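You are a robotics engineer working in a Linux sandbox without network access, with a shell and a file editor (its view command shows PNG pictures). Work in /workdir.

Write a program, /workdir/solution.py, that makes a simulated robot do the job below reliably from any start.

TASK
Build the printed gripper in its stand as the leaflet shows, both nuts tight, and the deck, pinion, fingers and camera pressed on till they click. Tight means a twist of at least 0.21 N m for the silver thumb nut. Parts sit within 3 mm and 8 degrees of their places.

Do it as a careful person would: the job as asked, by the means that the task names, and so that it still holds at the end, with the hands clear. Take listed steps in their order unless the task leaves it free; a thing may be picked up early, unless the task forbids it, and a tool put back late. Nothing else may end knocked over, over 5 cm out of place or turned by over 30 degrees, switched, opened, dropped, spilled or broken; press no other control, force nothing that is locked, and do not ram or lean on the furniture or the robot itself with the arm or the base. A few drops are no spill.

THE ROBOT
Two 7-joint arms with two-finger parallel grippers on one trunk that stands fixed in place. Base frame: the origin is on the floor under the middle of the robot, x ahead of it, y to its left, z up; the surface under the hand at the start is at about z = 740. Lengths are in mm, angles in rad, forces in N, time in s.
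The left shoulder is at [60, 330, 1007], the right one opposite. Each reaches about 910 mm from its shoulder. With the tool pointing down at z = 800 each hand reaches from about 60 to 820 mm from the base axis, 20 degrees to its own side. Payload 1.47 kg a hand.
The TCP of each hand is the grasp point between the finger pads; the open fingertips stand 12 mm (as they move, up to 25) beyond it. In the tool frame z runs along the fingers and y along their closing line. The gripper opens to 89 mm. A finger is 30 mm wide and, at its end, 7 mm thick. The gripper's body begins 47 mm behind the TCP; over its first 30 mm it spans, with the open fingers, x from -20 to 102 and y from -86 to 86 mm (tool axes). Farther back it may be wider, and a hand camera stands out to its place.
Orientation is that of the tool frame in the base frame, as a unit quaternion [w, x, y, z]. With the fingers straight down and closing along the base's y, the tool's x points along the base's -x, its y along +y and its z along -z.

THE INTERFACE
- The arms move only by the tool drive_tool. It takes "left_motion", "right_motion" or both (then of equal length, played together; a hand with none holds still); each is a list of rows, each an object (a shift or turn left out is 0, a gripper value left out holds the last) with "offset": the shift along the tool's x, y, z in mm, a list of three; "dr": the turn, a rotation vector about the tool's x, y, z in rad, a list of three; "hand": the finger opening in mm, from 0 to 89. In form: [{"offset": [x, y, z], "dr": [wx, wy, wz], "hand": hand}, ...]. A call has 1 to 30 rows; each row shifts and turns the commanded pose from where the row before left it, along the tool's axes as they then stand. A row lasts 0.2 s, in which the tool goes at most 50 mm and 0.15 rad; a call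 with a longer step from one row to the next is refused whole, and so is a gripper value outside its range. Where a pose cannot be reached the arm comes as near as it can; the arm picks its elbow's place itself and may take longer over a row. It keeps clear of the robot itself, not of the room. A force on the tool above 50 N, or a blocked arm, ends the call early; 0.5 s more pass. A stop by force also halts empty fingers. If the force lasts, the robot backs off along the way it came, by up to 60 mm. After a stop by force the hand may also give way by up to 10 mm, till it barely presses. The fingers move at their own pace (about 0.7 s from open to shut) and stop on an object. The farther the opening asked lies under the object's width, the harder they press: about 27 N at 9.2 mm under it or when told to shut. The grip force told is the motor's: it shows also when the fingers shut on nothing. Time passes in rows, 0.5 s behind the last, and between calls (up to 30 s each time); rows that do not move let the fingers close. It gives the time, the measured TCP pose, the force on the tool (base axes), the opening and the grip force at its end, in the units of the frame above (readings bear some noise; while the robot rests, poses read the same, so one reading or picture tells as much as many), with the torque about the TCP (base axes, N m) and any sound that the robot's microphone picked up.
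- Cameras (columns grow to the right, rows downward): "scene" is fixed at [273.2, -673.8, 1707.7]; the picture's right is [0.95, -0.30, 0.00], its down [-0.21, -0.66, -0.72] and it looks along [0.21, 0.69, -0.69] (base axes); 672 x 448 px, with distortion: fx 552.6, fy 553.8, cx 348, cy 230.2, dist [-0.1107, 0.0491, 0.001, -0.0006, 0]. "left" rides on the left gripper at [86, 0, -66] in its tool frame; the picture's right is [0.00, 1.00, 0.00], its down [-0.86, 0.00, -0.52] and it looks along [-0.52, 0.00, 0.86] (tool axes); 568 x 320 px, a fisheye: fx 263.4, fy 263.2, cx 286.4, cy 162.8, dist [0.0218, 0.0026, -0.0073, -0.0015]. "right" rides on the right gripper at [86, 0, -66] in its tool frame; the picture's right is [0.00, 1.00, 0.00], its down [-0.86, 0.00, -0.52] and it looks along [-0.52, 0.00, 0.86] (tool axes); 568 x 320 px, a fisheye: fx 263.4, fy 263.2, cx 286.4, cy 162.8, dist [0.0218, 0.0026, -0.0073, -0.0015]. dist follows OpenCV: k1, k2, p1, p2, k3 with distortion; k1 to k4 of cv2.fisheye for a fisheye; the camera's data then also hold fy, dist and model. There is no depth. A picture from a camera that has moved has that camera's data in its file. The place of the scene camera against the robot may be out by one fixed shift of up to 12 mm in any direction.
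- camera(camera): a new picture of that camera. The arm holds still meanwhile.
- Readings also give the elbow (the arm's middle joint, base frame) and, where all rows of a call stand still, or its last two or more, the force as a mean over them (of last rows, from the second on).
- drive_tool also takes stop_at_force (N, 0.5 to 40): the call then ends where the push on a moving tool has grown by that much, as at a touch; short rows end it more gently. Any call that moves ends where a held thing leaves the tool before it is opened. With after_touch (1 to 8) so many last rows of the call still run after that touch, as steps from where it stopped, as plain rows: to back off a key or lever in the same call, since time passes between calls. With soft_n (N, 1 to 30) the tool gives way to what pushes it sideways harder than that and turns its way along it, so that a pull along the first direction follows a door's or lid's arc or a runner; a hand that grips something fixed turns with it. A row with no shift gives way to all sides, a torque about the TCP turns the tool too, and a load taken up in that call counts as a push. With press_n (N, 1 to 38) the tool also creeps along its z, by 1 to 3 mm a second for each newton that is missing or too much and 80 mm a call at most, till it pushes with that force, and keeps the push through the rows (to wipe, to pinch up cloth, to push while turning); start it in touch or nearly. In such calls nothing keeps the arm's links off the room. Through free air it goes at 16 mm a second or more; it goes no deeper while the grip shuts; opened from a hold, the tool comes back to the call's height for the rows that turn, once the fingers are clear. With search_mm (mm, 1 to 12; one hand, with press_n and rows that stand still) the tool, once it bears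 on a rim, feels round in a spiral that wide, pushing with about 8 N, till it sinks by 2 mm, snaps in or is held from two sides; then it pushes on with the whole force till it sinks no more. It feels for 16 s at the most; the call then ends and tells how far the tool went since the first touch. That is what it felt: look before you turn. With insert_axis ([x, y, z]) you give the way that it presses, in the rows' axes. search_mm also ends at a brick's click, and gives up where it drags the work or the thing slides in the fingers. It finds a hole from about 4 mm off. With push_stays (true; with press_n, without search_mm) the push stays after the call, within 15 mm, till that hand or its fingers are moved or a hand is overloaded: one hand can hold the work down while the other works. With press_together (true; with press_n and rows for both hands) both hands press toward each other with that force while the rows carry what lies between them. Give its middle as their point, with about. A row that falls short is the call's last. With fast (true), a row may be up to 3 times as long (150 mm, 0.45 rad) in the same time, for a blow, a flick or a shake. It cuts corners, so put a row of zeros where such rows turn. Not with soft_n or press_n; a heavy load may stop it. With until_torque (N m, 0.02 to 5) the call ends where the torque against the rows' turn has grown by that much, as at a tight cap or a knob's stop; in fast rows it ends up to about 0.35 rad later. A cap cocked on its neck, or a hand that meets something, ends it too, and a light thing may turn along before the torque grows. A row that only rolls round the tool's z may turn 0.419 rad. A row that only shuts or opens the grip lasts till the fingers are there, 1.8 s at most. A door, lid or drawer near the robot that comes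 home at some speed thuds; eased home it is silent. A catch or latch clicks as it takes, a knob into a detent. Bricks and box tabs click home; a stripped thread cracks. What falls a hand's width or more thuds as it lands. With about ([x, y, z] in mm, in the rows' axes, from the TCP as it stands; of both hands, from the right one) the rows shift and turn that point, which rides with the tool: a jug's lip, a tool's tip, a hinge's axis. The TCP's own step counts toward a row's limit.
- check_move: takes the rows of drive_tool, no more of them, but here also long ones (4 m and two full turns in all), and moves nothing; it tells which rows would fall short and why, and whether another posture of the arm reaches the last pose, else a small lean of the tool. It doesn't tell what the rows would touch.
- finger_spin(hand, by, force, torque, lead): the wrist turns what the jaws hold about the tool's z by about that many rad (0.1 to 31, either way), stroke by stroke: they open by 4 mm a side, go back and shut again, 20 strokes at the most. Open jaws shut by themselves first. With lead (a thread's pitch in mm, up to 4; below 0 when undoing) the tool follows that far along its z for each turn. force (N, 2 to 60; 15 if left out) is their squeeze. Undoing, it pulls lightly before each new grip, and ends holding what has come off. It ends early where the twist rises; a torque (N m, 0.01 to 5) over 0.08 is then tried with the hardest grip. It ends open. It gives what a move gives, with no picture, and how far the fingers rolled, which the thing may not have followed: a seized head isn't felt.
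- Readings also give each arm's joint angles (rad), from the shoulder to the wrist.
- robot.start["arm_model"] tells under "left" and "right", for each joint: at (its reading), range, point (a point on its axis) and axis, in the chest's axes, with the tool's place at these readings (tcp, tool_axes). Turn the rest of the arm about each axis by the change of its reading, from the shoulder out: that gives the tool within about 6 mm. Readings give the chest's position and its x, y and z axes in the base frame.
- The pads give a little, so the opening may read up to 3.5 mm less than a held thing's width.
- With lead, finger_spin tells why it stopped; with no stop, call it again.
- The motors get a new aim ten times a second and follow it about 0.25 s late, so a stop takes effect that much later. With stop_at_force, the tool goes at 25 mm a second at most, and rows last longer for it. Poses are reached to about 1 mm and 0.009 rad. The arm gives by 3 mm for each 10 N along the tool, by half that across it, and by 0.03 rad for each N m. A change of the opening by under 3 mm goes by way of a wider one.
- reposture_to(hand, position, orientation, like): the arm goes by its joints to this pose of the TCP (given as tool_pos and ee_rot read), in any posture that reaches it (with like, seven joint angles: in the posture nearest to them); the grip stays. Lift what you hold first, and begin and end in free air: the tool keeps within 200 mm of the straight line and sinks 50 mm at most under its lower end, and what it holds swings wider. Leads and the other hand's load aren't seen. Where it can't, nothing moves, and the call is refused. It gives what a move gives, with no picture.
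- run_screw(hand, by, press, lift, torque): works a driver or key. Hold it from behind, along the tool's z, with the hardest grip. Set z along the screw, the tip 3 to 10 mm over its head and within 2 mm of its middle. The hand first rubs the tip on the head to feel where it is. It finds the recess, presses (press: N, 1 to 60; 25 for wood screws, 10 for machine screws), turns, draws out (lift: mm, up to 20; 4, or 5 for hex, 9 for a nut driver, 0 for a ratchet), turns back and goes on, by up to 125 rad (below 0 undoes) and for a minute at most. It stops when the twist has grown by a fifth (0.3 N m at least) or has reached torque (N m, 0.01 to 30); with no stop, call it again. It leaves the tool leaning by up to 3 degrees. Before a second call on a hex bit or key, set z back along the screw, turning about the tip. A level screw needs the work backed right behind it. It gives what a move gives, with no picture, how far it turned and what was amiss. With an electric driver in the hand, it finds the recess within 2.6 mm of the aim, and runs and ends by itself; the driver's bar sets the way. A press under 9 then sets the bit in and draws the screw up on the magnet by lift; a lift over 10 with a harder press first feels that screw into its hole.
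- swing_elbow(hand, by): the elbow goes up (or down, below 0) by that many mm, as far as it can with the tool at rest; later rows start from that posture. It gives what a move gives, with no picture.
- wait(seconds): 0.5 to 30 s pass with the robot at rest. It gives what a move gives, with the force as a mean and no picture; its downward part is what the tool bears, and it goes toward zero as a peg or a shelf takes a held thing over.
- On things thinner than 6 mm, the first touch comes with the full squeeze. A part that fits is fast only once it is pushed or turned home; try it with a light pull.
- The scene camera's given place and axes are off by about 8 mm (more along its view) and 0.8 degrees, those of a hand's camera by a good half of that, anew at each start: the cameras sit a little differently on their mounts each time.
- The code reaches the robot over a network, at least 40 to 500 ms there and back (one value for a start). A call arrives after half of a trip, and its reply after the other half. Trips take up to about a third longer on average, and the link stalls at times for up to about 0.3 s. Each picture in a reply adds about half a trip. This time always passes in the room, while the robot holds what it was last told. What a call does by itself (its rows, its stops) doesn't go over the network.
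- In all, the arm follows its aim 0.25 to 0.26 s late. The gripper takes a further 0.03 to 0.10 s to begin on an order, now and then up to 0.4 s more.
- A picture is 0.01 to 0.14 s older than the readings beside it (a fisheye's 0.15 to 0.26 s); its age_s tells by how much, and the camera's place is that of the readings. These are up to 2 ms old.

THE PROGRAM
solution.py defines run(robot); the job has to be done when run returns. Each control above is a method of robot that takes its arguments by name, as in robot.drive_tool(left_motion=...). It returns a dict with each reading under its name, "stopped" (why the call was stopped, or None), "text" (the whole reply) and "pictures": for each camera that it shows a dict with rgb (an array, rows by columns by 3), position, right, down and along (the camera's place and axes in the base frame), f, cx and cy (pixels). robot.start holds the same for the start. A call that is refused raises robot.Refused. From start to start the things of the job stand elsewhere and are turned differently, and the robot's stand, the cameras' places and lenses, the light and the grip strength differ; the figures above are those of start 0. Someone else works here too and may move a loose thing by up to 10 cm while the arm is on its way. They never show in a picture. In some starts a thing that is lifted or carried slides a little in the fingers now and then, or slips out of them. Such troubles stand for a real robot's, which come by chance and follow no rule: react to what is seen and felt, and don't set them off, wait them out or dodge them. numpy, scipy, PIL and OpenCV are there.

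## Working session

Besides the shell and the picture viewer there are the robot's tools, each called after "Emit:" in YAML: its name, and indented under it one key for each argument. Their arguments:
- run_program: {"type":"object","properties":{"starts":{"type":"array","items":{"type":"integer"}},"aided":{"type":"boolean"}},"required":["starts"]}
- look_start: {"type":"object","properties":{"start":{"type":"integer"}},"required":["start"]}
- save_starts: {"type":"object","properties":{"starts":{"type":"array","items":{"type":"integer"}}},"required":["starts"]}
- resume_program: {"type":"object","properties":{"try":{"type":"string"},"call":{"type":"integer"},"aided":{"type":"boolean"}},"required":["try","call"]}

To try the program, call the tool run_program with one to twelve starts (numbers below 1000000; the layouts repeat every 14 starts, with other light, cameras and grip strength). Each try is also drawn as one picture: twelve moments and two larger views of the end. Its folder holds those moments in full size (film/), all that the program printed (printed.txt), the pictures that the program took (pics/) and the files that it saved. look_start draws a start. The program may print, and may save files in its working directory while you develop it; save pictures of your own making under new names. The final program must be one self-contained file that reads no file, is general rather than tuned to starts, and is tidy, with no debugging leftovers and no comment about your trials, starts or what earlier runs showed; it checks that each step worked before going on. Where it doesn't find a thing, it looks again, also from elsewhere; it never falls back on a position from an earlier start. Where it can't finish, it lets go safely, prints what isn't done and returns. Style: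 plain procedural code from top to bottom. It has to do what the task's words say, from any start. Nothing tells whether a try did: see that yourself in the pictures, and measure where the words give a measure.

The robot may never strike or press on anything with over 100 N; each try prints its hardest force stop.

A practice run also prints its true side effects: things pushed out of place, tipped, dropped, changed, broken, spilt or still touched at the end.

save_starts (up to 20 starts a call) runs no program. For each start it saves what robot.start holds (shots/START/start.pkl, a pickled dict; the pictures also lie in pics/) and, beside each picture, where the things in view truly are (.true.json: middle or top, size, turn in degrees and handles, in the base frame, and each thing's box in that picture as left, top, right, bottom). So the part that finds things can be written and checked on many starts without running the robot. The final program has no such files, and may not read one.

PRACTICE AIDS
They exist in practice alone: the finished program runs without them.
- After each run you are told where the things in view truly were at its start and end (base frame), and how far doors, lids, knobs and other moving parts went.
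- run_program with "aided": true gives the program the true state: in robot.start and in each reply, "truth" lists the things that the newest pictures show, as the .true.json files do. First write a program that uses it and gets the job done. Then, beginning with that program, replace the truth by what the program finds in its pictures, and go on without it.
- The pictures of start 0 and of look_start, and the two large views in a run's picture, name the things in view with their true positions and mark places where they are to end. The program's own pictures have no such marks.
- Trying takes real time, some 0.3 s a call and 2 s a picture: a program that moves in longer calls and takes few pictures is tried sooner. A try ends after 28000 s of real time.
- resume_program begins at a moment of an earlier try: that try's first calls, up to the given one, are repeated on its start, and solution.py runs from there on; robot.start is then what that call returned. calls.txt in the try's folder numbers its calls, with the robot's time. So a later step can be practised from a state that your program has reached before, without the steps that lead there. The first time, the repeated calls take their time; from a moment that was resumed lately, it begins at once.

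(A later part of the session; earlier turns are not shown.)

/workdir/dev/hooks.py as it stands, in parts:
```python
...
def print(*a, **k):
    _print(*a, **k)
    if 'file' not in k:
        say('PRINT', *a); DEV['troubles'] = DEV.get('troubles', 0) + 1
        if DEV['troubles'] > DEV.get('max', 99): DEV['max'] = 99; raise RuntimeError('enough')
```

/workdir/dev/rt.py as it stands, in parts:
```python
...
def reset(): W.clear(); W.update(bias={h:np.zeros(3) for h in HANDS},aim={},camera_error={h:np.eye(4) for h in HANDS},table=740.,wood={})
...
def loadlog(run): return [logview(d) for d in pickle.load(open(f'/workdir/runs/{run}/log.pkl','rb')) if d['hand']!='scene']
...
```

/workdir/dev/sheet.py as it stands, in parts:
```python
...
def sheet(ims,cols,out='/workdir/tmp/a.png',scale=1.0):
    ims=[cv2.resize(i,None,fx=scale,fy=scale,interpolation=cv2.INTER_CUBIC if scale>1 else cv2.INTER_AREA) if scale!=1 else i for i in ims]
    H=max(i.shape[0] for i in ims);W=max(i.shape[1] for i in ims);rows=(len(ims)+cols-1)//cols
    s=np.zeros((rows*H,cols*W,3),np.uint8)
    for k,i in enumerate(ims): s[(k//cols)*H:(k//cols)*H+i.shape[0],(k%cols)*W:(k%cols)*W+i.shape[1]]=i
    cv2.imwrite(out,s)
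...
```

```bash
cd /workdir; cat src/50_handling.py
```

```text
# ---------------------------------------------------------------- taking and setting down

ACROSS_Y, ACROSS_X, ALL_ROUND = (0, 180), (90, 270), tuple(range(0, 360, 30))
# Where the fingers take a part: a point in it, its width there, the turns of the hand, and the fingertips' height
# for putting it in (None for a grip that only serves to fetch it).
GRIPS = dict(case=[((0, 0, 30), 56, ACROSS_X, 22), ((-23, 0, 32), 44, ACROSS_Y, None)],
             motor=[((0, 0, 22), 35, ACROSS_Y + ACROSS_X, 15)],
             deck=[((x, 0, 11), 54, ACROSS_Y, 4) for x in (41, -41)] + [((x, 0, 11), 54, ACROSS_Y, None) for x in (66, -66)]
             + [((0, -46, 10), 22, ACROSS_X, None), ((0, 45, 10), 46, ACROSS_X, None)],
             pinion=[((0, 0, 17), 16.2, ALL_ROUND, 13.8)],
             rack=[((21.15, 2.4, 26), 8.2, ACROSS_Y, 16), ((21.15, 2.4, 26), 11.7, ACROSS_X, 16),
                   ((-8, 0, 7), 12.8, ACROSS_Y, None)],
             cover=[((0, 0, 3), 54, ACROSS_Y, 0.8)] + [((x, 0, 3), 54, ACROSS_Y, None) for x in (22, -22)],
             nut=[((0, 0, 17), 28, ALL_ROUND, 10)],
             finger=[((0, 0, 11), 35, ACROSS_Y, 4), ((0, 0, 11), 26, ACROSS_X, None),
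                     ((-8.1, -9.6, 46), 15.8, ACROSS_Y, None), ((-8.1, -9.6, 46), 9.8, ACROSS_X, None)],
             tip=[((0, 0, 15), 22.7, ACROSS_Y, 8), ((0, 0, 15), 16.8, ACROSS_X, 8)],
             board=[((0, 0, 28), 36, ACROSS_X, 24)],
             mast=[((0, 0, 40), 12, ACROSS_X + ACROSS_Y, 36)],
             camera=[((0, 0, 12), 26, ALL_ROUND, 5)])
ASIDE = dict(board=10, mast=7)  # held near the pads' edge, so that the fingers keep off the gripper's own
# How far the fingers open beyond a part on each side, and how far they keep from other things: best first.
ROOM = ((6, 6), (5, 3), (3.5, 1))


def grip_at(point, beyond, width, angle, pitch=0, roll=0):
    """The tool's pose in a part's frame, with the fingertips that far beyond the point."""
    return shift(*point) @ turn(z=angle) @ DOWN @ turn(y=pitch) @ turn(x=roll) @ shift(z=beyond - fingertip(width))


def upright_grips(kind):
    return [(grip_at(point, point[2] - height, width, angle) @ shift(x=ASIDE.get(kind, 0)), width)
            for point, width, angles, height in GRIPS[kind] if height is not None for angle in angles]


def tilted_grips(kind, T):
    """Grips on a part at T with the tool no more than 50 degrees off upright, the steepest first."""
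    grips = []
    for (point, width, angles, _), pitch, roll in itertools.product(GRIPS[kind], range(-165, 181, 15),
                                                                    (0, 5, -5, 10, -10, 14, -14)):
        lever = np.linalg.norm((point - SHAPES[kind]["middle"])[:2])
        for angle, beyond in itertools.product(angles, (12, 9, 6, 3)):
            G = grip_at(point, beyond, width, angle, pitch, roll)
            tilt, slant = lean(T @ G @ DOWN), abs(np.degrees(np.arcsin((T @ G)[2, 1])))
            if tilt < 50 and slant < 15 and beyond > 1.5 + width / 2 * np.sin(np.radians(slant)):
                grips.append((tilt + 3 * slant + 3 * abs(roll) - 2 * beyond + 0.2 * lever, G, width, roll))
    return [g[1:] for g in sorted(grips, key=lambda g: g[0])]


def surroundings(thing, pose, margin):
    """The terrain with the part at that pose: grown by the margin, and grown more for hovering."""
    return terrain(margin, thing, [(thing["kind"], pose, 1)]), skyline(thing, [(thing["kind"], pose, 10)])


def hovering(T, points, ground, least=25):
    """T raised till these points, given in its frame, are well above the ground."""
    return raised(T, max(least, 18 - headroom(apply(T, points), ground)))


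def workable(hand, T, width, gap, grounds, points=None):
    """The pose to hover at, if the hand can come down to T and shut or open there; else None."""
    ground, wide = grounds
    opened = hand_skin(round(width + 2 * gap))
    if (headroom(apply(T, opened), ground) < 0.5
            or apply(T, hand_skin(round(width)))[:, 2].min() < W["table"] + 0.7):
        return None
    above = hovering(T, opened if points is None else np.vstack([opened, points]), wide)
    if above[2, 3] < T[2, 3] + 150 and reachable(hand, T, ground) and reachable(hand, above, ground):
        return above
    return None


def plan_direct(thing, pose, goals):
    """How the left hand takes the part at that pose from above, to put it in at one of the goals; or None."""
    if lean(pose) > 5:
        return None
    skin, at_goal, allowed = SHAPES[thing["kind"]]["skin"], (terrain(1, thing), skyline(thing)), {}
    for gap, margin in ROOM:
        grounds, plans = surroundings(thing, pose, margin), []
        for index, (G, width) in enumerate(upright_grips(thing["kind"])):
            above = workable("left", pose @ G, width, gap, grounds)
            for goal in goals if above is not None else ():
                key = np.round(goal @ G, 1).tobytes()
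                if key not in allowed:
                    allowed[key] = workable("left", goal @ G, width, 3.5, at_goal, apply(inv(G), skin)) is not None
                if allowed[key]:
                    turns = abs(wrap(heading(above) - heading(tool_pose("left")))) + abs(heading(goal @ G))
                    plans.append((turns + 1000 * (width != GRIPS[thing["kind"]][0][1]),
                                  dict(hand="left", grip=G, width=width, gap=gap, above=above, goal=goal)))
        if plans:
            return min(plans, key=lambda p: p[0])[1]
    return None


def plan_turn(thing, pose):
    """How the right hand takes the lying board by its contact end, to hold it up for the left; or None."""
    up = np.sign(pose[2, 1])
    G = grip_at((0, 0, 2), 5.2, 36, 90, 90 * up)
    for (gap, margin), twist in itertools.product(ROOM, (0, 180)):
        above = workable("right", pose @ G @ turn(z=twist), 36, gap, surroundings(thing, pose, margin))
        if above is not None:
            return dict(hand="right", grip=G @ turn(z=twist), width=36, gap=gap, above=above)
    return None


def free_spots(thing):
    """Places on the table in front of the robot, those with most room first."""
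    ground = terrain(1, thing, [("deck", W["stand"], 30)])
    free = ndimage.distance_transform_edt(ground[::5, ::5] < W["table"] + 1) * 5
    x, y = np.mgrid[370:620:20, -220:360:20].reshape(2, -1)
    room = free[((x - FLOOR_CORNER[0]) // 5).astype(int), ((y - FLOOR_CORNER[1]) // 5).astype(int)]
    radius = np.linalg.norm(SHAPES[thing["kind"]]["size"][:2]) / 2
    merit = np.minimum(room, radius + 50) - 0.1 * np.hypot(x - 480, y - 20)
    spots = []
    for i in np.argsort(-merit):
        if all(np.hypot(x[i] - a, y[i] - b) > 50 for a, b in spots):
            spots.append((x[i], y[i]))
    return spots[:8]


def plan_landing(hand, thing, G, width, rest, useful):
    """A pose on the table at which the hand can set the part down and leave it, and which is useful; or None."""
    skin, grounds, tries = SHAPES[thing["kind"]]["skin"], (terrain(8, thing), skyline(thing)), 0
    for x, y in free_spots(thing):
        poses = [shift(x, y, W["table"]) @ turn(z=angle) @ rest for angle in range(0, 360, 30)]
        for P in sorted(poses, key=lambda P: abs(wrap(heading(P @ G) - heading(thing["pose"] @ G)))):
            if (tries < 12 and headroom(apply(P, skin), grounds[0]) > -1
                    and workable(hand, P @ G, width, 4, grounds, apply(inv(G), skin)) is not None):
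                if useful(P):
                    return P
                tries += 1
    return None


def plan_fetch(thing, useful):
    """How either hand takes the part as it lies and sets it down where it is of use; or None."""
    kind, pose = thing["kind"], thing["pose"]
    rest = resting_poses(kind)[0][0]
    hands = sorted(HANDS, key=lambda hand: np.linalg.norm(pose[:3, 3] - shoulder(hand)) - 60 * (hand == "left"))
    grips, tries = [g for g in tilted_grips(kind, pose) if lean(rest @ g[0] @ DOWN) < 50], 0
    for gap, margin in ROOM[1:]:
        grounds = surroundings(thing, pose, margin)
        for (G, width, roll), hand in itertools.product(grips, hands):
            release = rest @ G @ turn(x=-roll)
            spare = apply(release, hand_skin(round(width)))[:, 2].min() - 1
            above = workable(hand, pose @ G, width, gap, grounds) if (roll or spare > -0.3) and tries < 8 else None
            if above is not None:
                release = inv(rest) @ raised(release, max(0, -spare))
                landing = plan_landing(hand, thing, release, width, rest, useful)
                if landing is not None:
                    return dict(hand=hand, grip=G, width=width, gap=gap, above=above, landing=landing,
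                                release=landing @ release)
                tries += 1
    return None


def inspect(thing, view):
    """Finds a loose part anew in a close picture."""
    kind, others = thing["kind"], known(thing)
    middle = apply(thing["pose"], SHAPES[kind]["middle"])
    rests = [(in_socket(kind, shift(*middle[:2], W["table"]) @ T)[2, 3] - W["table"] - T[2, 3], T, period)
             for T, period in resting_poses(kind)]
    score, T = search(kind, middle, 10, [view], [(raised(T, z), period) for z, T, period in rests], others)
    if score < 0.55 and resting_poses(kind, True):
        lying = search(kind, middle, 10, [view], resting_poses(kind, True), others)
        score, T = lying if lying[0] > score + (0.1 if lean(thing["pose"]) < 5 else 0) else (score, T)
    thing["score"] = score
    if score < 0.35:
        raise Trouble(f"the {kind} is not where it was")
    return T


def nearest_twin(kind, T, like):
    """Of the poses in which the part looks the same as at T, the one nearest to the other pose."""
    period = PERIODS.get(kind, 360) or 1
    return max((T @ turn(z=a) for a in range(0, 360, period)), key=lambda U: np.trace(U[:3, :3].T @ like[:3, :3]))


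def take(thing, plan):
    """Takes a part as planned. Returns False, with nothing taken, if it doesn't lie as the plan expects."""
    hand, kind, width = plan["hand"], thing["kind"], plan["width"]
    set_grip(hand, width + 2 * plan["gap"])
    travel(hand, plan["above"])
    expected = thing["pose"]
    thing["pose"] = nearest_twin(kind, inspect(thing, look(hand)), expected)
    T = thing["pose"] @ plan["grip"]
    above = workable(hand, T, width, plan["gap"], surroundings(thing, thing["pose"], 1))
    if above is None or apart(expected, thing["pose"]) > 8 or np.linalg.norm(rotvec(inv(expected) @ thing["pose"])) > 20:
        return False
    if move(hand, above) or move(hand, T, step=4, stop_at_force=8):
        move(hand, above)
        raise Trouble(f"the fingers met something on their way down to the {kind}")
    set_grip(hand, width - 10)
    if not width - 6 < opening_of(hand) < width + 4:
        set_grip(hand, width + 2 * plan["gap"])
        move(hand, above)
        raise Trouble(f"the fingers did not shut on the {kind}")
    view = look(hand)
    thing["pose"], support = refine(kind, thing["pose"], [view], (2, 2, 0, 0, 0, 4 * (PERIODS.get(kind) != 0)), known(thing))
    thing.update(hand=hand, in_hand=inv(view["tool"]) @ thing["pose"], width=width, first=view, support=support)
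    carry(hand, hovering(view["tool"], loaded_skin(hand), skyline()), step=10)
    return True


def carry(hand, T, **options):
    stopped = move(hand, T, **options)
    if stopped:
        raise Trouble(f"the {hand} hand was stopped: {stopped}")


def let_go(hand, gap):
    thing = held_by(hand)
    thing.update(pose=tool_pose(hand) @ thing["in_hand"], hand=None)
    set_grip(hand, thing["width"] + 2 * gap)


def rise(hand):
    carry(hand, hovering(tool_pose(hand), loaded_skin(hand), skyline()), step=10)


def set_down(hand, T):
    """Lowers the tool to T, or till what it holds meets the table, and leaves the part there."""
    points = loaded_skin(hand)
    travel(hand, hovering(T, points, skyline()))
    low = raised(T, W["table"] - apply(T, points)[:, 2].min())
    if not move(hand, raised(low, 5), step=5, stop_at_force=5):
        move(hand, raised(low, -4), step=0.8, stop_at_force=3)
    let_go(hand, 4)
    rise(hand)


def hand_over(thing):
    """Turns the board upright in the right hand and takes it from above with the left."""
    board = shift(450, 0, W["table"] + 170)
    board = board @ turn(z=0 if (board @ inv(thing["in_hand"]))[1, 2] > 0 else 180)
    G = next(G for G, _ in upright_grips("board") if (board @ G)[1, 0] > 0)
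    travel("right", board @ inv(thing["in_hand"]))
    W["at_work"] = None
    set_grip("left", 50)
    travel("left", raised(board @ G, 90))
    carry("left", raised(board @ G, 35))
    view = look("left")
    board, support = refine("board", tool_pose("right") @ thing["in_hand"], [view], (3, 3, 3, 3, 1, 1),
                            spreads=(6, 4, 3, 2, 1.5, 1, 1))
    say('over', six(inv(tool_pose("right") @ thing["in_hand"]) @ board), support)
    carry("left", raised(board @ G, 30))
    carry("left", board @ G, step=3, stop_at_force=5)
    set_grip("left", 26)
    let_go("right", 8)
    carry("right", aim_of("right") @ shift(z=-70))
    view = look("left")
    thing.update(hand="left", in_hand=inv(G), first=view, support=support)
    W["at_work"] = "right"
```

```bash
cd /workdir; cat src/60_build.py; cat dev/hooks.py dev/x2.py dev/go.sh dev/build.sh dev/lg.sh dev/vw.py dev/rt.py
```

```text
# ---------------------------------------------------------------- building

HALF_TURN = turn(z=180)
# The leaflet's steps: the part, what it sits on and where, how deep it goes in, and the force that clicks it home.
STEPS = (("case", "stand", shift(z=8), 8, 0),
         ("motor", "case", shift(z=5), 42, 0),
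         ("deck", "case", shift(z=42), 6, 30),
         ("pinion", "deck", shift(z=6.2), 17, 30),
         ("back rack", "deck", shift(9, 16.5, 6.2), 13, 0),
         ("front rack", "deck", HALF_TURN @ shift(9, 16.5, 6.2), 13, 0),
         ("cover", "deck", shift(z=18.8), 28, 0),
         ("right nut", "deck", shift(74, 0, 23.8), 7, 0),
         ("left nut", "deck", shift(-74, 0, 23.8), 7, 0),
         ("right finger", "back rack", shift(18.3, -7, 18.8), 19, 30),
         ("left finger", "front rack", shift(18.3, -7, 18.8), 19, 30),
         ("right tip", "right finger", shift(-8.1, -9.6, 37), 21, 0),
         ("left tip", "left finger", shift(-8.1, -9.6, 37), 21, 0),
         ("board", "deck", shift(0, 36.5, 4), 12, 0),
         ("mast", "deck", shift(0, -38.1, 4), 12, 0),
         ("camera", "mast", shift(z=50), 9, 30))


def get_ready():
    """Finds the stand, the cameras' true places, the room and all parts."""
    views = survey_views()
    x, y = table_grid()[..., 0], table_grid()[..., 1]
    _, stand = max(candidates("stand", views, (x > 400) & (x < 800) & (y > -100) & (y < 400), 4), key=lambda f: f[0])
    stand = nearest_twin("stand", stand, turn(z=-90))
    aim = stand[:3, 3] + [0, 0, 10]
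    close = [look_at("left", aim, 185, [(yaw, pitch), (yaw, 25)])
             for yaw, pitch in ((225, -15), (270, 0), (315, 20), (180, 5), (135, -15), (90, 0), (45, 20))]
    close += [look_at("right", aim, 185, [(yaw, 10), (yaw, 25), (225, 35)]) for yaw in (225, 150)]
    W["stand"], support = calibrate(stand, [view for view in close if view is not None])
    W["table"] = W["stand"][2, 3]
    W["built"]["stand"] = add_thing("stand", W["stand"], fixed=True)
    find_bounds(views)
    find_things(views)
    for kind, T in known():
        if kind == "cover" and T[2, 3] > W["table"] + 5:
            add_thing("rest", raised(T, -REST_HEIGHT), fixed=True)
    map_room(views)


def pick_up(kind, goal):
    """Gets a part of that kind into the left hand, upright. Returns it and its goal."""
    goals = [goal @ turn(z=a) for a in range(0, 360, PERIODS.get(kind, 360) or 30)]
    plan_take = plan_turn if kind == "board" else functools.partial(plan_direct, goals=goals)
    for _ in range(8):
        loose = [t for t in W["things"] if t["kind"] == kind and not t["fixed"]]
        if not loose:
            raise Trouble(f"no {kind} was seen")
        loose.sort(key=lambda t: apart(t["pose"], goal))
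        plans = itertools.chain(((t, plan_take(t, t["pose"])) for t in loose),
                                ((t, plan_fetch(t, functools.partial(plan_take, t))) for t in loose))
        thing, plan = next((p for p in plans if p[1]), (None, None))
        if plan is None:
            raise Trouble(f"no hand can take the {kind} as it lies")
        if not take(thing, plan):
            continue
        if "landing" in plan:
            set_down(plan["hand"], plan["release"])
            thing["pose"] = plan["landing"]
        elif kind == "board":
            hand_over(thing)
            return thing, max(goals, key=lambda T: (T @ inv(thing["in_hand"]))[:3, 0] @ goal[:3, 1])
        else:
            return thing, plan["goal"]
    raise Trouble(f"the {kind} could not be taken")


def held_pose(thing, view):
    """The pose of the held part in the tool's frame, as the picture shows it, and how well it fits."""
    tool = view["tool"]
    T, support = refine(thing["kind"], tool @ thing["in_hand"], [view], (3, 0.5, 3, 0.5, 5, 0.5), axes=tool)
    return inv(tool) @ T, support


def press(hand, force, rows=10, **options):
    """Presses straight down, giving way to the sides."""
    options = options or dict(soft_n=2)
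    reply = command("drive_tool", **{hand + "_motion": [dict(offset=[0, 0, 0])] * rows}, press_n=force, **options)
    relax(hand)
    return reply


def press_deck(thing):
    """Presses the deck down over the case's pegs with the fingertips."""
    set_grip("left", 40)
    T = max((thing["pose"] @ grip_at((0, 0, 18.8), 0, 40, a) for a in ACROSS_X), key=lambda T: -abs(wrap(heading(T) - heading(tool_pose("left")))))
    travel("left", raised(T, 35))
    move("left", raised(T, 8), step=10, stop_at_force=5)
    move("left", raised(T, -8), step=1, stop_at_force=5)
    say('touch', tool_pose("left")[2, 3] - T[2, 3])
    for f in (10, 20, 30):
        press("left", f)
        say('pressed', f, tool_pose("left")[2, 3] - T[2, 3])
    rise("left")


def tighten(hand, where):
    for _ in range(6):
        reply = command("finger_spin", hand=hand, by=31, force=15, torque=0.3, lead=1.0)
        say('spun', where())
        if reply["stopped"]:
            break
    relax(hand)


def put_in(thing, goal, support, depth, force):
    """Puts the part that the left hand holds in its place."""
    hand, kind = "left", thing["kind"]
    on_support = inv(support["pose"]) @ goal
    travel(hand, hovering(goal @ inv(thing["in_hand"]), loaded_skin(hand), skyline()))
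    view = look(hand)
    before, now = held_pose(thing, thing["first"]), held_pose(thing, view)
    say(kind, 'in hand', six(thing["in_hand"])[:3], round(thing['support'], 2), 'first', six(before[0] @ inv(thing["in_hand"])), round(before[1], 2), 'now', six(now[0] @ inv(thing["in_hand"])), round(now[1], 2))
    others = known(support) + [(kind, view["tool"] @ thing["in_hand"])]
    T, s = refine(support["kind"], support["pose"], [view], (0.5, 0.5, 0, 0, 0, 0.5), others, (1.5, 1, 1))
    say('support', support['kind'], six(inv(support["pose"]) @ T), round(s, 2))
    T = support["pose"] @ on_support @ inv(thing["in_hand"])
    carry(hand, raised(T, depth + 5), step=10)
    W["heard"] = ""
    move(hand, raised(T, -6), step=max(1.0, (depth + 11) / 29), stop_at_force=5)
    where = lambda: six(inv(goal) @ tool_pose(hand) @ thing["in_hand"])
    say('lowered', where())
    if kind == "nut":
        tighten(hand, where)
    elif where()[2] > 1:
        press(hand, 6 if kind == "deck" else 10)
        say('pushed', where())
    if where()[2] > depth - 2 and kind != 'nut':
        press(hand, 12, search_mm=3)
        say('searched', where())
    if force and kind != "deck":
        for f in (10, 20, force):
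            if "snap" not in W["heard"]:
                press(hand, f)
                say('pressed', f, where())
    let_go(hand, 3.5)
    rise(hand)
    if kind == "deck" and "snap" not in W["heard"]:
        press_deck(thing)
    view = look(hand)
    T, s = refine(kind, goal, [view], (1, 1, 0, 0, 0, 2), known(thing))
    U, s2 = refine(kind, raised(goal, thing["pose"][2, 3] - goal[2, 3]), [view], (1, 1, 3, 2, 2, 2), known(thing))
    say('placed', six(inv(goal) @ T), round(s, 2), 'free', six(inv(goal) @ U), round(s2, 2))
    thing.update(pose=T, fixed=True)


def start_up(robot):
    W.update(robot=robot, read=robot.start, arms=robot.start["arm_model"], chest=np.array(robot.start["chest position"]),
             table=740.0, heard='', aim={}, bias={hand: np.zeros(3) for hand in HANDS}, wood={}, camera_error={hand: np.eye(4) for hand in HANDS}, things=[], built={},
             at_work=None, room=np.full(FLOOR_CELLS, 805.0, np.float32))


def free_hands():
    """Lifts the hands clear, sets down what they hold and opens them."""
    for hand in HANDS:
        relax(hand)
        thing = held_by(hand)
        if thing is None:
            set_grip(hand, opening_of(hand) + 8)
        if headroom(apply(tool_pose(hand), loaded_skin(hand)), skyline()) < 15:
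            rise(hand)
        if thing is not None:
            rest, G = resting_poses(thing["kind"])[0][0], inv(thing["in_hand"])
            landing = plan_landing(hand, thing, G, thing["width"], rest, lambda P: True)
            if landing is None:
                raise Trouble(f"there is no place to set the {thing['kind']} down")
            set_down(hand, landing @ G)


def look_again(offset):
    """Finds the loose parts anew."""
    for hand in HANDS:
        set_grip(hand, 89)
    find_things(survey_views(offset))


def build_step(name, on, offset, depth, force):
    for attempt in range(5):
        try:
            if attempt:
                free_hands()
                look_again(30 * (attempt % 2))
            support = W["built"][on]
            thing, goal = pick_up(name.split()[-1], support["pose"] @ offset)
            put_in(thing, goal, support, depth, force)
            W["built"][name] = thing
            return
        except Trouble as trouble:
            print(f"{name}: {trouble}")
    raise Trouble(f"the {name} could not be put in")

# ================================================================ dev hooks
import pickle, time, os
np.set_printoptions(precision=2, suppress=True, linewidth=170)
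DEV = dict(views=[], calls=0, log=open('dev.txt', 'w'), tag='')
def say(*a): print(f"[{DEV['calls']}]", *a, file=DEV['log'], flush=True)
def six(T): return np.r_[T[:3, 3], rotvec(T)]
_command, _as_view = command, as_view
def command(name, **a):
    t = time.time()
    try: r = _command(name, **a)
    except Trouble as e:
        DEV['calls'] += 'refused' not in str(e); say('LOST', name, e, W['read'].get('heard'), W['read']['left_tool_pos'], W['read']['right_tool_pos'], W['read']['time_s']); raise
    DEV['calls'] += 1
    h = a.get('hand') or ('right' if 'right_motion' in a else 'left' if 'left_motion' in a else DEV.get('hand', 'left')); DEV['hand'] = h
    if 'truth' in r: DEV['truth'] = r['truth']
    extra = [l for l in r['text'].split('\n') if l and not l.split(':')[0] in r and not l.startswith(('truth', 'chest'))]
    extra += [f'{k}={r[k]}' for k in r if k not in W['robot'].start and not k.startswith(('left joints', 'right joints', 'left_mean', 'right_mean', 'stopped', 'truth', 'pictures', 'text'))]
    if name != 'wait' or extra:
        say(f"  {name[:5]} {h[0]} n={len(a.get(h + '_motion', []))}", {k: v for k, v in a.items() if k not in ('left_motion', 'right_motion', 'position', 'orientation', 'like', 'hand')} or '',
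            r[h + '_tool_pos'], 'F', r[h + '_force'], 'M', r[h + '_moment'], 'w', r[h + '_grip_width'], r[h + '_finger_force'], (r['stopped'] or '').replace('the force on the tool changed by as much as was asked', 'TOUCH').split('; the commanded')[0].replace('stopped in ', '').replace(' (left hand)', ''), ' | '.join(extra)[:300])
    return r
def as_view(hand, picture):
    v = _as_view(hand, picture); v['tag'] = f"{len(DEV['views'])}:{DEV['tag']}"
    DEV['views'].append({k: (v[k].astype(np.uint8) if k == 'rgb' else v[k]) for k in v if k != 'tone'})
    DEV['views'][-1]['things'] = [dict(t) for t in W.get('things', [])]
    return v
_look = look
def look(hand):
    v = _look(hand); DEV['calls'] += 1; say('  picture', v['tag']); return v
def state(): return {k: v for k, v in W.items() if k not in ('robot', 'read', 'room')} | dict(room=np.round(W['room']).astype(np.int16))
def checkpoint(name):
    import gzip
    pickle.dump(state(), gzip.open(f"state_{DEV['calls']}_{name}.pkl.gz", 'wb')); say('CHECKPOINT', name)
def dump(): pickle.dump(dict(views=DEV['views'], W=state()), open('log.pkl', 'wb'))
def resume(robot, path):
    import gzip
    start_up(robot); W.update(pickle.load(gzip.open(path, 'rb')), robot=robot, read=robot.start); W['room'] = W['room'].astype(np.float32)
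    DEV['calls'] = int(path.split('state_')[1].split('_')[0])
def told(kind):
    S = inv(W['stand'])
    for t in DEV.get('truth', []):
        if t['name'].split()[-1] == kind: say('   truth', kind, apply(S, t['centre']).round(1), 'yaw', wrap(t['yaw'] - heading(W['stand'])).round(), 'tilt', t['tilt'], t['foot_top_z'])
def wrapped(name):
    f = globals()[name]
    def g(*a, **k):
        t = time.process_time(); r = f(*a, **k)
        if name.startswith('plan'):
            if r and 'landing' in r or time.process_time() - t > 3: say(name, a[0]['kind'], f'{time.process_time() - t:.1f}s', r and {k: (six(v).round() if isinstance(v, np.ndarray) else v) for k, v in r.items()})
        elif name == 'inspect': say('inspect', a[0]['kind'], round(a[0]['score'], 2), six(r).round(1), 'moved', round(apart(r, a[0]['pose']), 1))
        return r
    globals()[name] = g
for _n in ('plan_fetch', 'inspect'): wrapped(_n)

_print = print
def print(*a, **k):
    _print(*a, **k)
    if 'file' not in k:
        say('PRINT', *a); DEV['troubles'] = DEV.get('troubles', 0) + 1
        if DEV['troubles'] > DEV.get('max', 99): DEV['max'] = 99; raise RuntimeError('enough')
RESUME = '/workdir/runs/017_start3/state_214_cover.pkl.gz'
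LAST = 'camera'
def run(robot):
    import traceback
    DEV['max'] = 2
    try:
        if RESUME: resume(robot, RESUME)
        else:
            start_up(robot); DEV['tag'] = 'ready'; get_ready(); checkpoint('ready')
        for step in STEPS:
            if step[0] in W['built']: continue
            DEV['tag'] = step[0]; say('=====', step[0])
            build_step(*step); told(step[0].split()[-1]); checkpoint(step[0].replace(' ', ''))
            if step[0] == LAST: break
    except Exception:
        print(traceback.format_exc()[-300:])
    dump()
#!/bin/bash
# go.sh LAST [run checkpointname]  -> builds the dev program; prints the call to resume at
cd /workdir
R=None
if [ -n "$2" ]; then f=$(ls runs/$2/state_*_$3.pkl.gz | tail -1); R="'/workdir/$f'"; echo "resume $2 call $(basename $f | cut -d_ -f2)"; fi
sed -i "s|^RESUME = .*|RESUME = $R|; s|^LAST = .*|LAST = '$1'|" dev/x2.py
dev/build.sh x2.py
#!/bin/bash
# build.sh            -> final program
# build.sh a.py b.py  -> src + hooks + extra dev files
cd /workdir
if [ $# -eq 0 ]; then cat src/[0-9]*.py > solution.py; else (cat src/[0-9]*.py dev/hooks.py; for f in "$@"; do cat dev/$f; done) > solution.py; fi
python3 -m py_compile solution.py && wc -l solution.py
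#!/bin/bash
# lg.sh run [from-step]: condensed log
sed -n "/===== $2/,\$p" /workdir/runs/$1/dev.txt | grep -v "  picture" | awk '!/^\[[0-9]+\]   (repos|drive|wait)/ || /heard|press_n|row [0-9]|stopped/' | sed -E "s/'stop_at_force'/sf/; s/ +/ /g; s/-0\. /0 /g; s/0\. /0 /g" | cut -c1-${3:-210}
"""vw.py run size idx[:kinds] ... : overlay of the things known after each view"""
from rt import *
import sys
V=loadrun(sys.argv[1]); size=int(sys.argv[2]); ims=[]
for a in sys.argv[3:]:
    i,*k=a.split(':'); i=int(i)%len(V); v=V[i]; th=V[i+1]['things'] if i+1<len(V) else W['things']
    if k and k[0].startswith('-'): th=v['things']; k=[k[0][1:]]
    P=[(t['kind'],v['tool']@t['in_hand'] if t['hand']==v['hand'] and v['things'][n].get('hand') else t['pose']) for n,t in enumerate(th) if k and t['kind'] in k[0].split(',')]
    P=[p for p in P if np.linalg.norm(p[1][:3,3]-v['tool'][:3,3])<170]
    ims.append(draw(v,P,size if P else None,others=[]))
sheet(ims,min(len(ims),max(1,1400//ims[0].shape[1])),'/workdir/tmp/o.png')
"""dev: load the run-time code with stubs, and logged pictures as views"""
import glob,pickle,json,os
os.environ['OMP_NUM_THREADS']='1'
for _f in sorted(glob.glob('/workdir/src/[0-9]*.py')): exec(compile(open(_f).read(),_f,'exec'))
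from sheet import sheet
np.set_printoptions(precision=2,suppress=True,linewidth=170)
def reset(): W.clear(); W.update(bias={h:np.zeros(3) for h in HANDS},aim={},camera_error={h:np.eye(4) for h in HANDS},table=740.,wood={})
def setread(h,p,R,w):
    q=Rotation.from_matrix(R).as_quat(); W.setdefault('read',{}).update({h+'_tool_pos':p,h+'_ee_rot':[q[3],*q[:3]],h+'_grip_width':w})
if 'tool_pose' not in globals():
    def tool_pose(h):
        q=W['read'][h+'_ee_rot']; T=shift(*W['read'][h+'_tool_pos']); T[:3,:3]=Rotation.from_quat([*q[1:],q[0]]).as_matrix(); return T
    def opening_of(h): return W['read'][h+'_grip_width']
def logview(d):
    h=d['hand']; setread(h,*d['poses'][h],d['w'][h]); v=as_view(h,d); v['tag']=d['tag']; return v
def startviews(s):
    st=pickle.load(open(f'/workdir/shots/{s}/start.pkl','rb')); W['read']=st
    return [dict(as_view(h,st['pictures'][h]),tag='start_'+h) for h in HANDS]
def loadlog(run): return [logview(d) for d in pickle.load(open(f'/workdir/runs/{run}/log.pkl','rb')) if d['hand']!='scene']
FLAT=shift(0,20,6.5)@turn(x=90)
def truepose(t):
    k=t['name'].split()[-1]; s=SHAPES[k]; R=turn(z=t['yaw'])@(turn(x=90) if t['tilt']==90 else np.eye(4))
    T=shift(*t['centre'])@R@shift(*-s['middle']); 
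    if k not in('cover','mast'): T[2,3]+=740-apply(T,s['corners'])[:,2].min()
    return k,T
def truths(s):
    T={}
    for c in ['left','right','scene']:
        for t in json.load(open(f'/workdir/shots/{s%14}/pics/000_{c}.true.json'))['things']: T[(t['name'],tuple(t['centre']))]=t
    return [truepose(t) for t in T.values()]
def draw(view,things,out=None,gamma=.7,others=(),pad=16):
    o=view['rgb'][:,:,::-1]; U=[pixels(view,apply(inv(camera_pose(view))@T,visible_edges(k,T,view,others)[0])) for k,T in things]
    A=np.vstack(U) if U else np.zeros((0,2))
    if out and len(A): c=(A.min(0)+A.max(0))/2;k=out/(np.ptp(A,axis=0).max()+pad);size=(out,out)
    else: c=np.array([284,160]);k=1.5;size=(852,480)
    M=np.array([[-k,0,size[0]/2+k*c[0]],[0,-k,size[1]/2+k*c[1]]])
    o=(255*(np.clip(cv2.warpAffine(o,M,size,flags=cv2.INTER_CUBIC),0,255)/255)**gamma).astype(np.uint8)
    for u in A@M[:,:2].T+M[:,2]: cv2.circle(o,tuple(np.round(u*8).astype(int)),6,(0,255,0),-1,cv2.LINE_AA,3)
    cv2.putText(o,view.get('tag',''),(3,14),0,0.45,(0,255,255),1); return o
def loadrun(run):
    d=pickle.load(open(f'/workdir/runs/{run}/log.pkl','rb')); reset(); W.update(d['W']); W['room']=W['room'].astype(np.float32)
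    for v in d['views']: v['rgb']=v['rgb'].astype(np.float32); v['tone']=np.sqrt(v['rgb']*255)
    return d['views']
def six(T): return np.r_[T[:3,3],rotvec(T)]
def loadcal(s):
    A=loadrun(f'005_start{s}'); S,W['camera_error']=pickle.load(open(f'/workdir/tmp/cal{s}.pkl','rb')); W['table']=S[2,3]; W['wood']={}; W['stand']=S
    for v in A:
        for k in [k for k in v if k in('grid','tints') or isinstance(k,tuple)]: del v[k]
    return [v for v in A if 'survey' in v['tag']],A
```

```bash
cd /workdir/dev; cat sheet.py; cat > /tmp/a.py <<'E'
import sys; sys.path.insert(0,'/workdir/dev')
from rt import *
reset(); V=loadlog('003_start2')
for i,v in enumerate(V): print(i,v['tag'],end='; ')
ims=[]
for i in range(34,40):
    o=V[i]['rgb'][::-1,::-1,::-1].astype(np.uint8); o=cv2.resize(o,None,fx=1.2,fy=1.2,interpolation=cv2.INTER_CUBIC); ims.append(o)
sheet(ims,2,'/workdir/tmp/o.png')
E
python3 /tmp/a.py; cat ../shots/3/pics/000_scene.true.json | head -c 2500
```

```text
import sys,cv2,numpy as np
def sheet(ims,cols,out='/workdir/tmp/a.png',scale=1.0):
    ims=[cv2.resize(i,None,fx=scale,fy=scale,interpolation=cv2.INTER_CUBIC if scale>1 else cv2.INTER_AREA) if scale!=1 else i for i in ims]
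    H=max(i.shape[0] for i in ims);W=max(i.shape[1] for i in ims);rows=(len(ims)+cols-1)//cols
    s=np.zeros((rows*H,cols*W,3),np.uint8)
    for k,i in enumerate(ims): s[(k//cols)*H:(k//cols)*H+i.shape[0],(k%cols)*W:(k%cols)*W+i.shape[1]]=i
    cv2.imwrite(out,s)
if __name__=='__main__':
    cols=int(sys.argv[1]);scale=float(sys.argv[2]);ims=[]
    for f in sys.argv[3:]:
        i=cv2.imread(f); cv2.putText(i,f.split('/')[-1][:-4],(3,12),0,0.45,(0,255,255),1); ims.append(i)
    sheet(ims,cols,scale=scale)
0 stand_3_-30; 1 stand_3_0; 2 stand_2_31; 3 stand_2_0; 4 stand_1_-30; 5 stand_1_0; 6 stand_0_-30; 7 case_2_0; 8 case_2_-30; 9 case_3_0; 10 case_3_-30; 11 case_0_31; 12 case_0_0; 13 case_0_-30; 14 case_1_0; 15 case_1_-30; 16 rack_1_-30; 17 rack_1_0; 18 rack_0_-30; 19 rack_0_31; 20 rack_0_0; 21 rack_3_-30; 22 rack_3_0; 23 rack_2_-30; 24 rack_2_31; 25 rack_2_0; 26 motor_3_-30; 27 deck_1_0; 28 deck_1_-30; 29 deck_2_0; 30 deck_2_31; 31 deck_3_0; 32 deck_0_0; 33 deck_0_-30; 34 cover_0_-30; 35 cover_0_0; 36 cover_3_0; 37 cover_2_31; 38 cover_2_0; 39 cover_1_-30; 40 mast_1_0; 41 mast_1_-30; 42 mast_2_31; 43 mast_2_0; 44 mast_3_0; 45 mast_0_0; 46 mast_0_-30; 47 camera_1_-30; 48 camera_1_0; 49 camera_0_31; 50 camera_0_0; 51 camera_3_0; 52 camera_2_-30; 53 camera_2_0; 54 pinion_0_0; 55 pinion_0_31; 56 pinion_0_-30; 57 pinion_1_0; 58 pinion_1_-30; 59 pinion_2_0; 60 pinion_2_31; 61 pinion_2_-30; 62 pinion_3_0; 63 pinion_3_-30; 64 nut_2_-30; 65 nut_2_31; 66 nut_2_0; 67 nut_1_-30; 68 nut_1_0; 69 nut_0_-30; 70 nut_0_31; 71 nut_0_0; 72 nut_3_-30; 73 nut_3_0; 74 board_0_-30; 75 board_1_0; 76 board_1_-30; 77 board_2_0; 78 board_2_31; 79 board_2_-30; 80 board_3_0; 81 board_3_-30; 82 tip_1_-30; 83 tip_1_0; 84 tip_0_-30; 85 tip_0_31; 86 tip_0_0; 87 tip_3_-30; 88 tip_3_0; 89 tip_2_-30; 90 tip_2_31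; 91 tip_2_0; 92 finger_0_0; 93 finger_0_31; 94 finger_0_-30; 95 finger_1_0; 96 finger_1_-30; 97 finger_2_0; 98 finger_2_31; 99 finger_2_-30; 100 finger_3_0; 101 finger_3_-30; {"time_s": 0.0, "things": [{"name": "motor case", "centre": [478.0, -11.0, 764.0], "size": [56.0, 44.0, 48.0], "yaw": -84.0, "tilt": 0, "foot_top_z": [740.0, 787.0], "box": [296, 288, 340, 335]}, {"name": "stepper motor", "centre": [599.0, -37.0, 770.0], "size": [35.0, 35.0, 60.0], "yaw": -49.0, "tilt": 0, "foot_top_z": [740.0, 800.0], "box": [380, 280, 407, 318]}, {"name": "deck cover", "centre": [782.0, 93.0, 756.0], "size": [168.0, 54.0, 5.0], "yaw": -90.0, "tilt": 0, "foot_top_z": [754.0, 759.0], "box": [407, 210, 479, 261]}, {"name": "camera mast", "centre": [761.0, -113.0, 773.0], "size": [12.0, 12.0, 59.0], "yaw": -112.0, "tilt": 0, "foot_top_z": [744.0, 803.0], "box": [498, 275, 511, 304]}, {"name": "driver board", "centre": [677.0, -9.0, 746.0], "size": [36.0, 13.0, 40.0], "yaw": 172.0, "tilt": 90, "foot_top_z": [740.0, 753.0], "box": [410, 273, 439, 292]}, {"name": "toothed rack", "centre": [503.0, 385.0, 759.0], "size": [54.0, 13.0, 38.0], "yaw": -58.0, "tilt": 0, "foot_top_z": [740.0, 778.0], "box": [242, 191, 265, 209]}, {"name": "rubber tip", "centre": [526.0, 82.0, 752.0], "size": [17.0, 23.0, 25.0], "yaw": 95.0, "tilt": 0, "foot_top_z": [740.0, 765.0], "box": [313, 266, 330, 286]}, {"name": "toothed rack", "centre": [396.0, 202.0, 759.0], "size": [54.0, 13.0, 38.0], "yaw": 173.0, "tilt": 0, "foot_top_z": [740.0, 778.0], "box": [212, 249, 245, 270]}, {"name": "rubber tip", "centre": [698.0, 89.0, 752.0], "size": [17.0, 23.0, 25.0], "yaw": 5.0, "tilt": 0, "foot_top_z": [740.0, 765.0], "box": [397, 239, 413, 257]}, {"name": "slide deck", "centre": [733.0, 333.0, 755.0], "size": [168.0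, 91.0, 30.0], "yaw": -112.0, "tilt": 0, "foot_top_z": [740.0, 770.0], "box": [347, 168, 383, 212]}, {"name": "pinion", "centre": [438.0, 339.0, 751.0], "size": [28.0, 28.0, 21.0], "yaw": 173.0, "tilt": 0, "foot_top_z": [740.0, 761.0], "box": [223, 212, 237, 227]}, {"name": "wrist camera", "centre": [763.0, -239.0, 753.0], "size": [26.0, 26.0, 26.0], "yaw": -26.0, "tilt": 0, "foot_top_z": [740.0, 766.0], "box": [548, 340, 568, 363]}, {"name": "gripper finger", "centre": [626.0, -117.0, 769.0], "size": [26.0, 35.0, 58.0], "yaw": -153.0, "tilt": 0, "foot_top_z": [740.0, 798.0], "box": [420, 298, 450, 345]}, {"name": "silver thumb nut", "centre": [468.0, 179.0, 751.0], "size": [28.0, 27.0, 23.0], "yaw": -130.0, "tilt": 0, "foot_top_z": [740.0, 763.0], "box": [263, 247, 279, 264]}, {"name": "gripper finger", "centre": [492.0, 286.0, 769.0], "size": [26.0, 35.0, 58.0],
```

View /workdir/tmp/o.png

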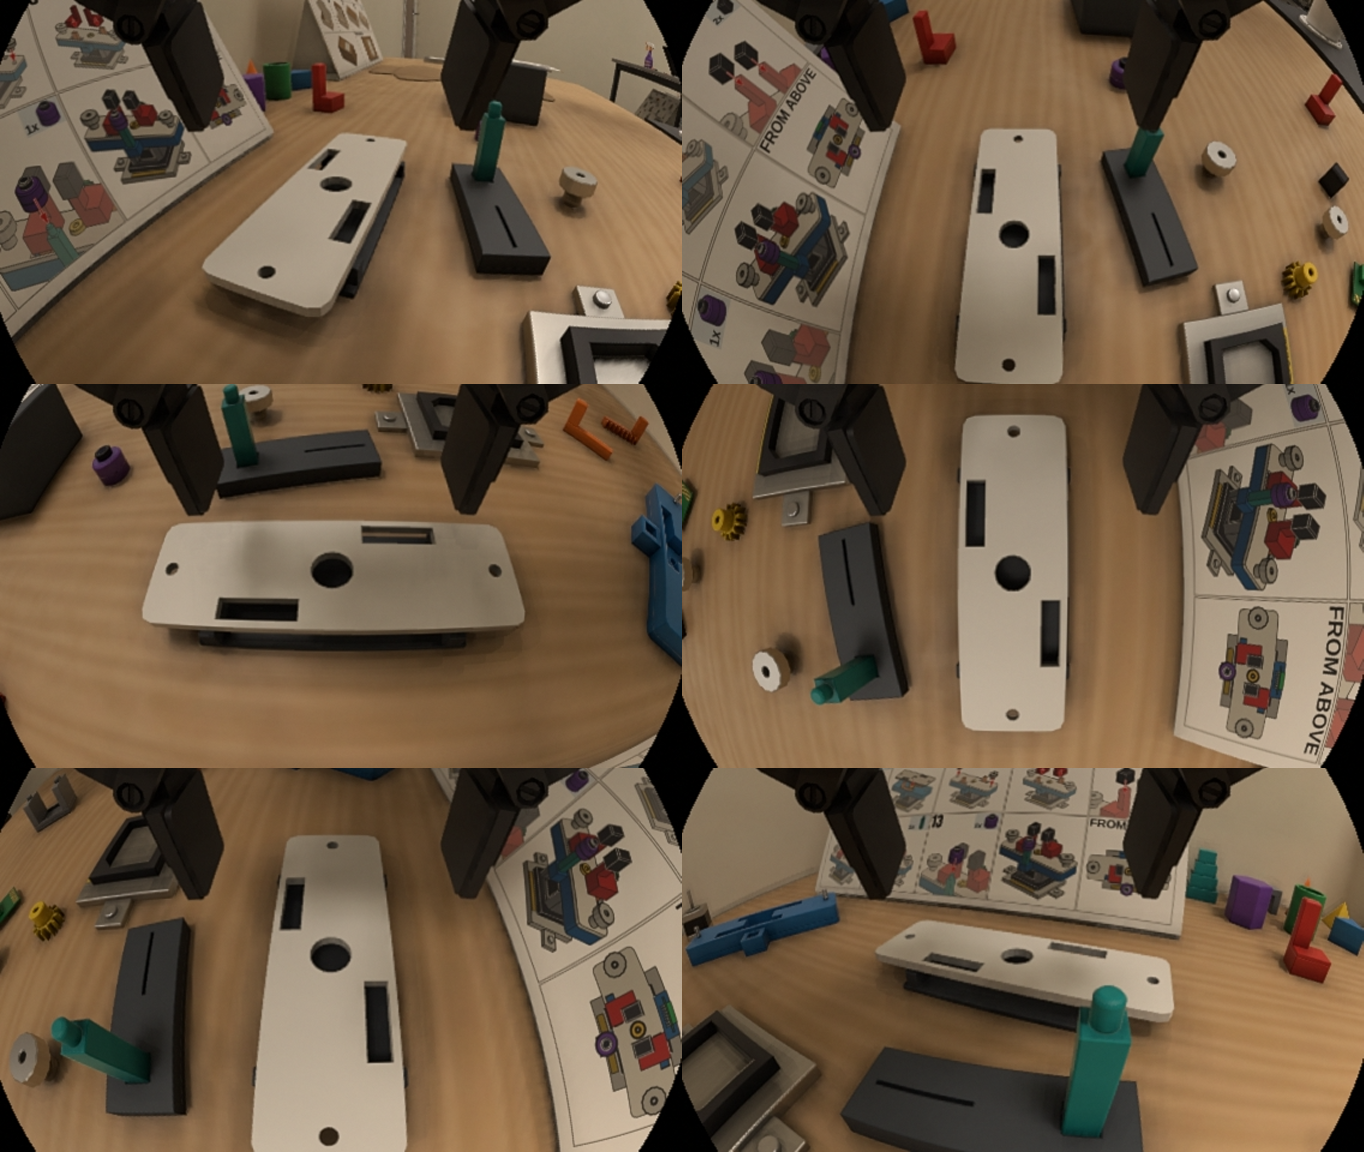

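```bash
cd /workdir; ls runs; ls runs/001_start*/ runs/002_start*/ | head -60; ls runs/001_start0/pics | head -40; ls tmp | head -50; df -h /workdir | tail -1
```

```text
002_start0
003_start2
004_start0
004_start13
004_start2
004_start6
005_start0
005_start1
005_start10
005_start11
005_start2
005_start3
005_start4
005_start5
005_start6
005_start7
005_start8
005_start9
006_start3
006_start6
007_start3
008_start3
009_start3
010_start3
011_start3
012_start3
013_start3
014_start3
015_start3
016_start3
017_start3
018_start3
runs/002_start0/:
calls.txt
film
film.png
pics
printed.txt
solution.py
W0.pkl
W1.pkl
W10.pkl
W11.pkl
W2.pkl
W3.pkl
W4.pkl
W5.pkl
W6.pkl
W7.pkl
W8.pkl
W9.pkl
a.png
b.png
cal0.pkl
cal1.pkl
cal10.pkl
cal11.pkl
cal2.pkl
cal3.pkl
cal4.pkl
cal5.pkl
cal6.pkl
cal7.pkl
cal8.pkl
cal9.pkl
e0
e1
l.py
o.png
o0
o1
t0.png
t1.png
t10.png
t11.png
t2.png
t3.png
t4.png
t5.png
t6.png
t7.png
t8.png
t9.png
/dev/vda        252G  2.5G   79G   4% /ls: cannot access 'runs/001_start*/': No such file or directory
ls: cannot access 'runs/001_start0/pics': No such file or directory
```

```bash
cd /workdir; ls runs/002_start0/pics; cat runs/002_start0/solution.py | tail -30; cat runs/002_start0/calls.txt | head -40 | cut -c1-150
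```

```text
000_left.json
000_left.png
000_right.json
000_right.png
000_scene.json
000_scene.png
003_left.json
003_left.png
004_left.json
004_left.png
007_left.json
007_left.png
009_left.json
009_left.png
011_left.json
011_left.png
013_left.json
013_left.png
015_left.json
015_left.png
018_left.json
018_left.png
020_left.json
020_left.png
022_left.json
022_left.png
024_left.json
024_left.png
027_left.json
027_left.png
029_left.json
029_left.png
031_left.json
031_left.png
033_left.json
033_left.png
035_left.json
035_left.png
038_left.json
038_left.png
    return rows
def move(h,p=None,R=None,grip=None,step=45,**kw):
    p0,R0=pose(h)
    p=p0 if p is None else np.array(p,float); R=R0 if R is None else R
    rows=rows_to(p0,R0,p,R,step=step,grip=grip)
    for i in range(0,len(rows),30):
        r=upd(S['robot'].drive_tool(**{h+'_motion':rows[i:i+30]},**kw))
        if r['stopped']: print('STOP',r['stopped']); break
    p1,R1=pose(h)
    print(h,'t',r['time_s'],'at',p1,'err',np.round(p1-p,1),np.round(np.degrees(Rot.from_matrix(R1@R.T).as_rotvec()),2),'F',r[h+'_force'],'w',r[h+'_grip_width'],'q',np.round(r[h+'_joint angles'],2))
    return r
def snap(h):
    r=S['robot'].camera(camera=h); return r['pictures'][h]
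CAM=np.array([86.,0,-66]); ALONG=np.array([-0.5162,0,0.8565])
def look(h,target,dist,R,**kw):
    c=np.array(target,float)-dist*(R@ALONG)
    move(h,c-R@CAM,R,**kw)
    return snap(h)
def run(robot):
    S['robot']=robot; upd(robot.start)
    r=move('right',[400,-330,1050],DOWN)
    print(r['text'], r.keys(), r.get('pictures',{}).keys())
    a=np.array([785.4,333,742]);b=np.array([821.4,-31,742]);c=np.array([920,340,1015.])
    u=(b-a)/np.linalg.norm(b-a); v=c-a; v-=u*(v@u); L=np.linalg.norm(v); v/=L
    R=Rz(5.6)@Ry(-32)@DOWN
    look('left',a+u*183+v*150,330,R)
    r=robot.camera(camera='left'); print(r['text'],r.keys())
    for j,hv in enumerate([235,150,70]):
        for hu in ([45,115,183,252,320] if j%2==0 else [320,252,183,115,45]):
            look('left',a+u*hu+v*(hv-15),150,R)
1 2.0 s drive_tool
2 4.2 s drive_tool
3 4.2 s camera
4 4.3 s camera
5 6.9 s drive_tool
6 7.0 s camera
7 8.3 s drive_tool
8 8.4 s camera
9 10.0 s drive_tool
10 10.1 s camera
11 10.9 s drive_tool
12 10.9 s camera
13 11.8 s drive_tool
14 11.9 s camera
15 12.8 s drive_tool
16 12.9 s camera
17 13.7 s drive_tool
18 13.8 s camera
19 14.8 s drive_tool
20 14.9 s camera
21 15.9 s drive_tool
22 16.0 s camera
23 18.0 s drive_tool
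24 18.0 s camera
25 19.1 s drive_tool
26 19.1 s camera
27 20.1 s drive_tool
28 20.2 s camera
29 21.2 s drive_tool
30 21.3 s camera
31 22.5 s drive_tool
32 22.6 s camera
33 23.4 s drive_tool
34 23.5 s camera
```

```bash
cd /workdir; python3 - <<'E'
import cv2,numpy as np,sys
sys.path.insert(0,'dev')
from sheet import sheet
ims=[]
for n in ['003','029','031','033','035','038']:
    i=cv2.imread(f'runs/002_start0/pics/{n}_left.png')[::-1,::-1].copy(); cv2.putText(i,n,(3,12),0,0.45,(0,255,255),1); ims.append(i)
sheet(ims,2,'tmp/o.png',1.2)
E
```

```text
(no output)
```

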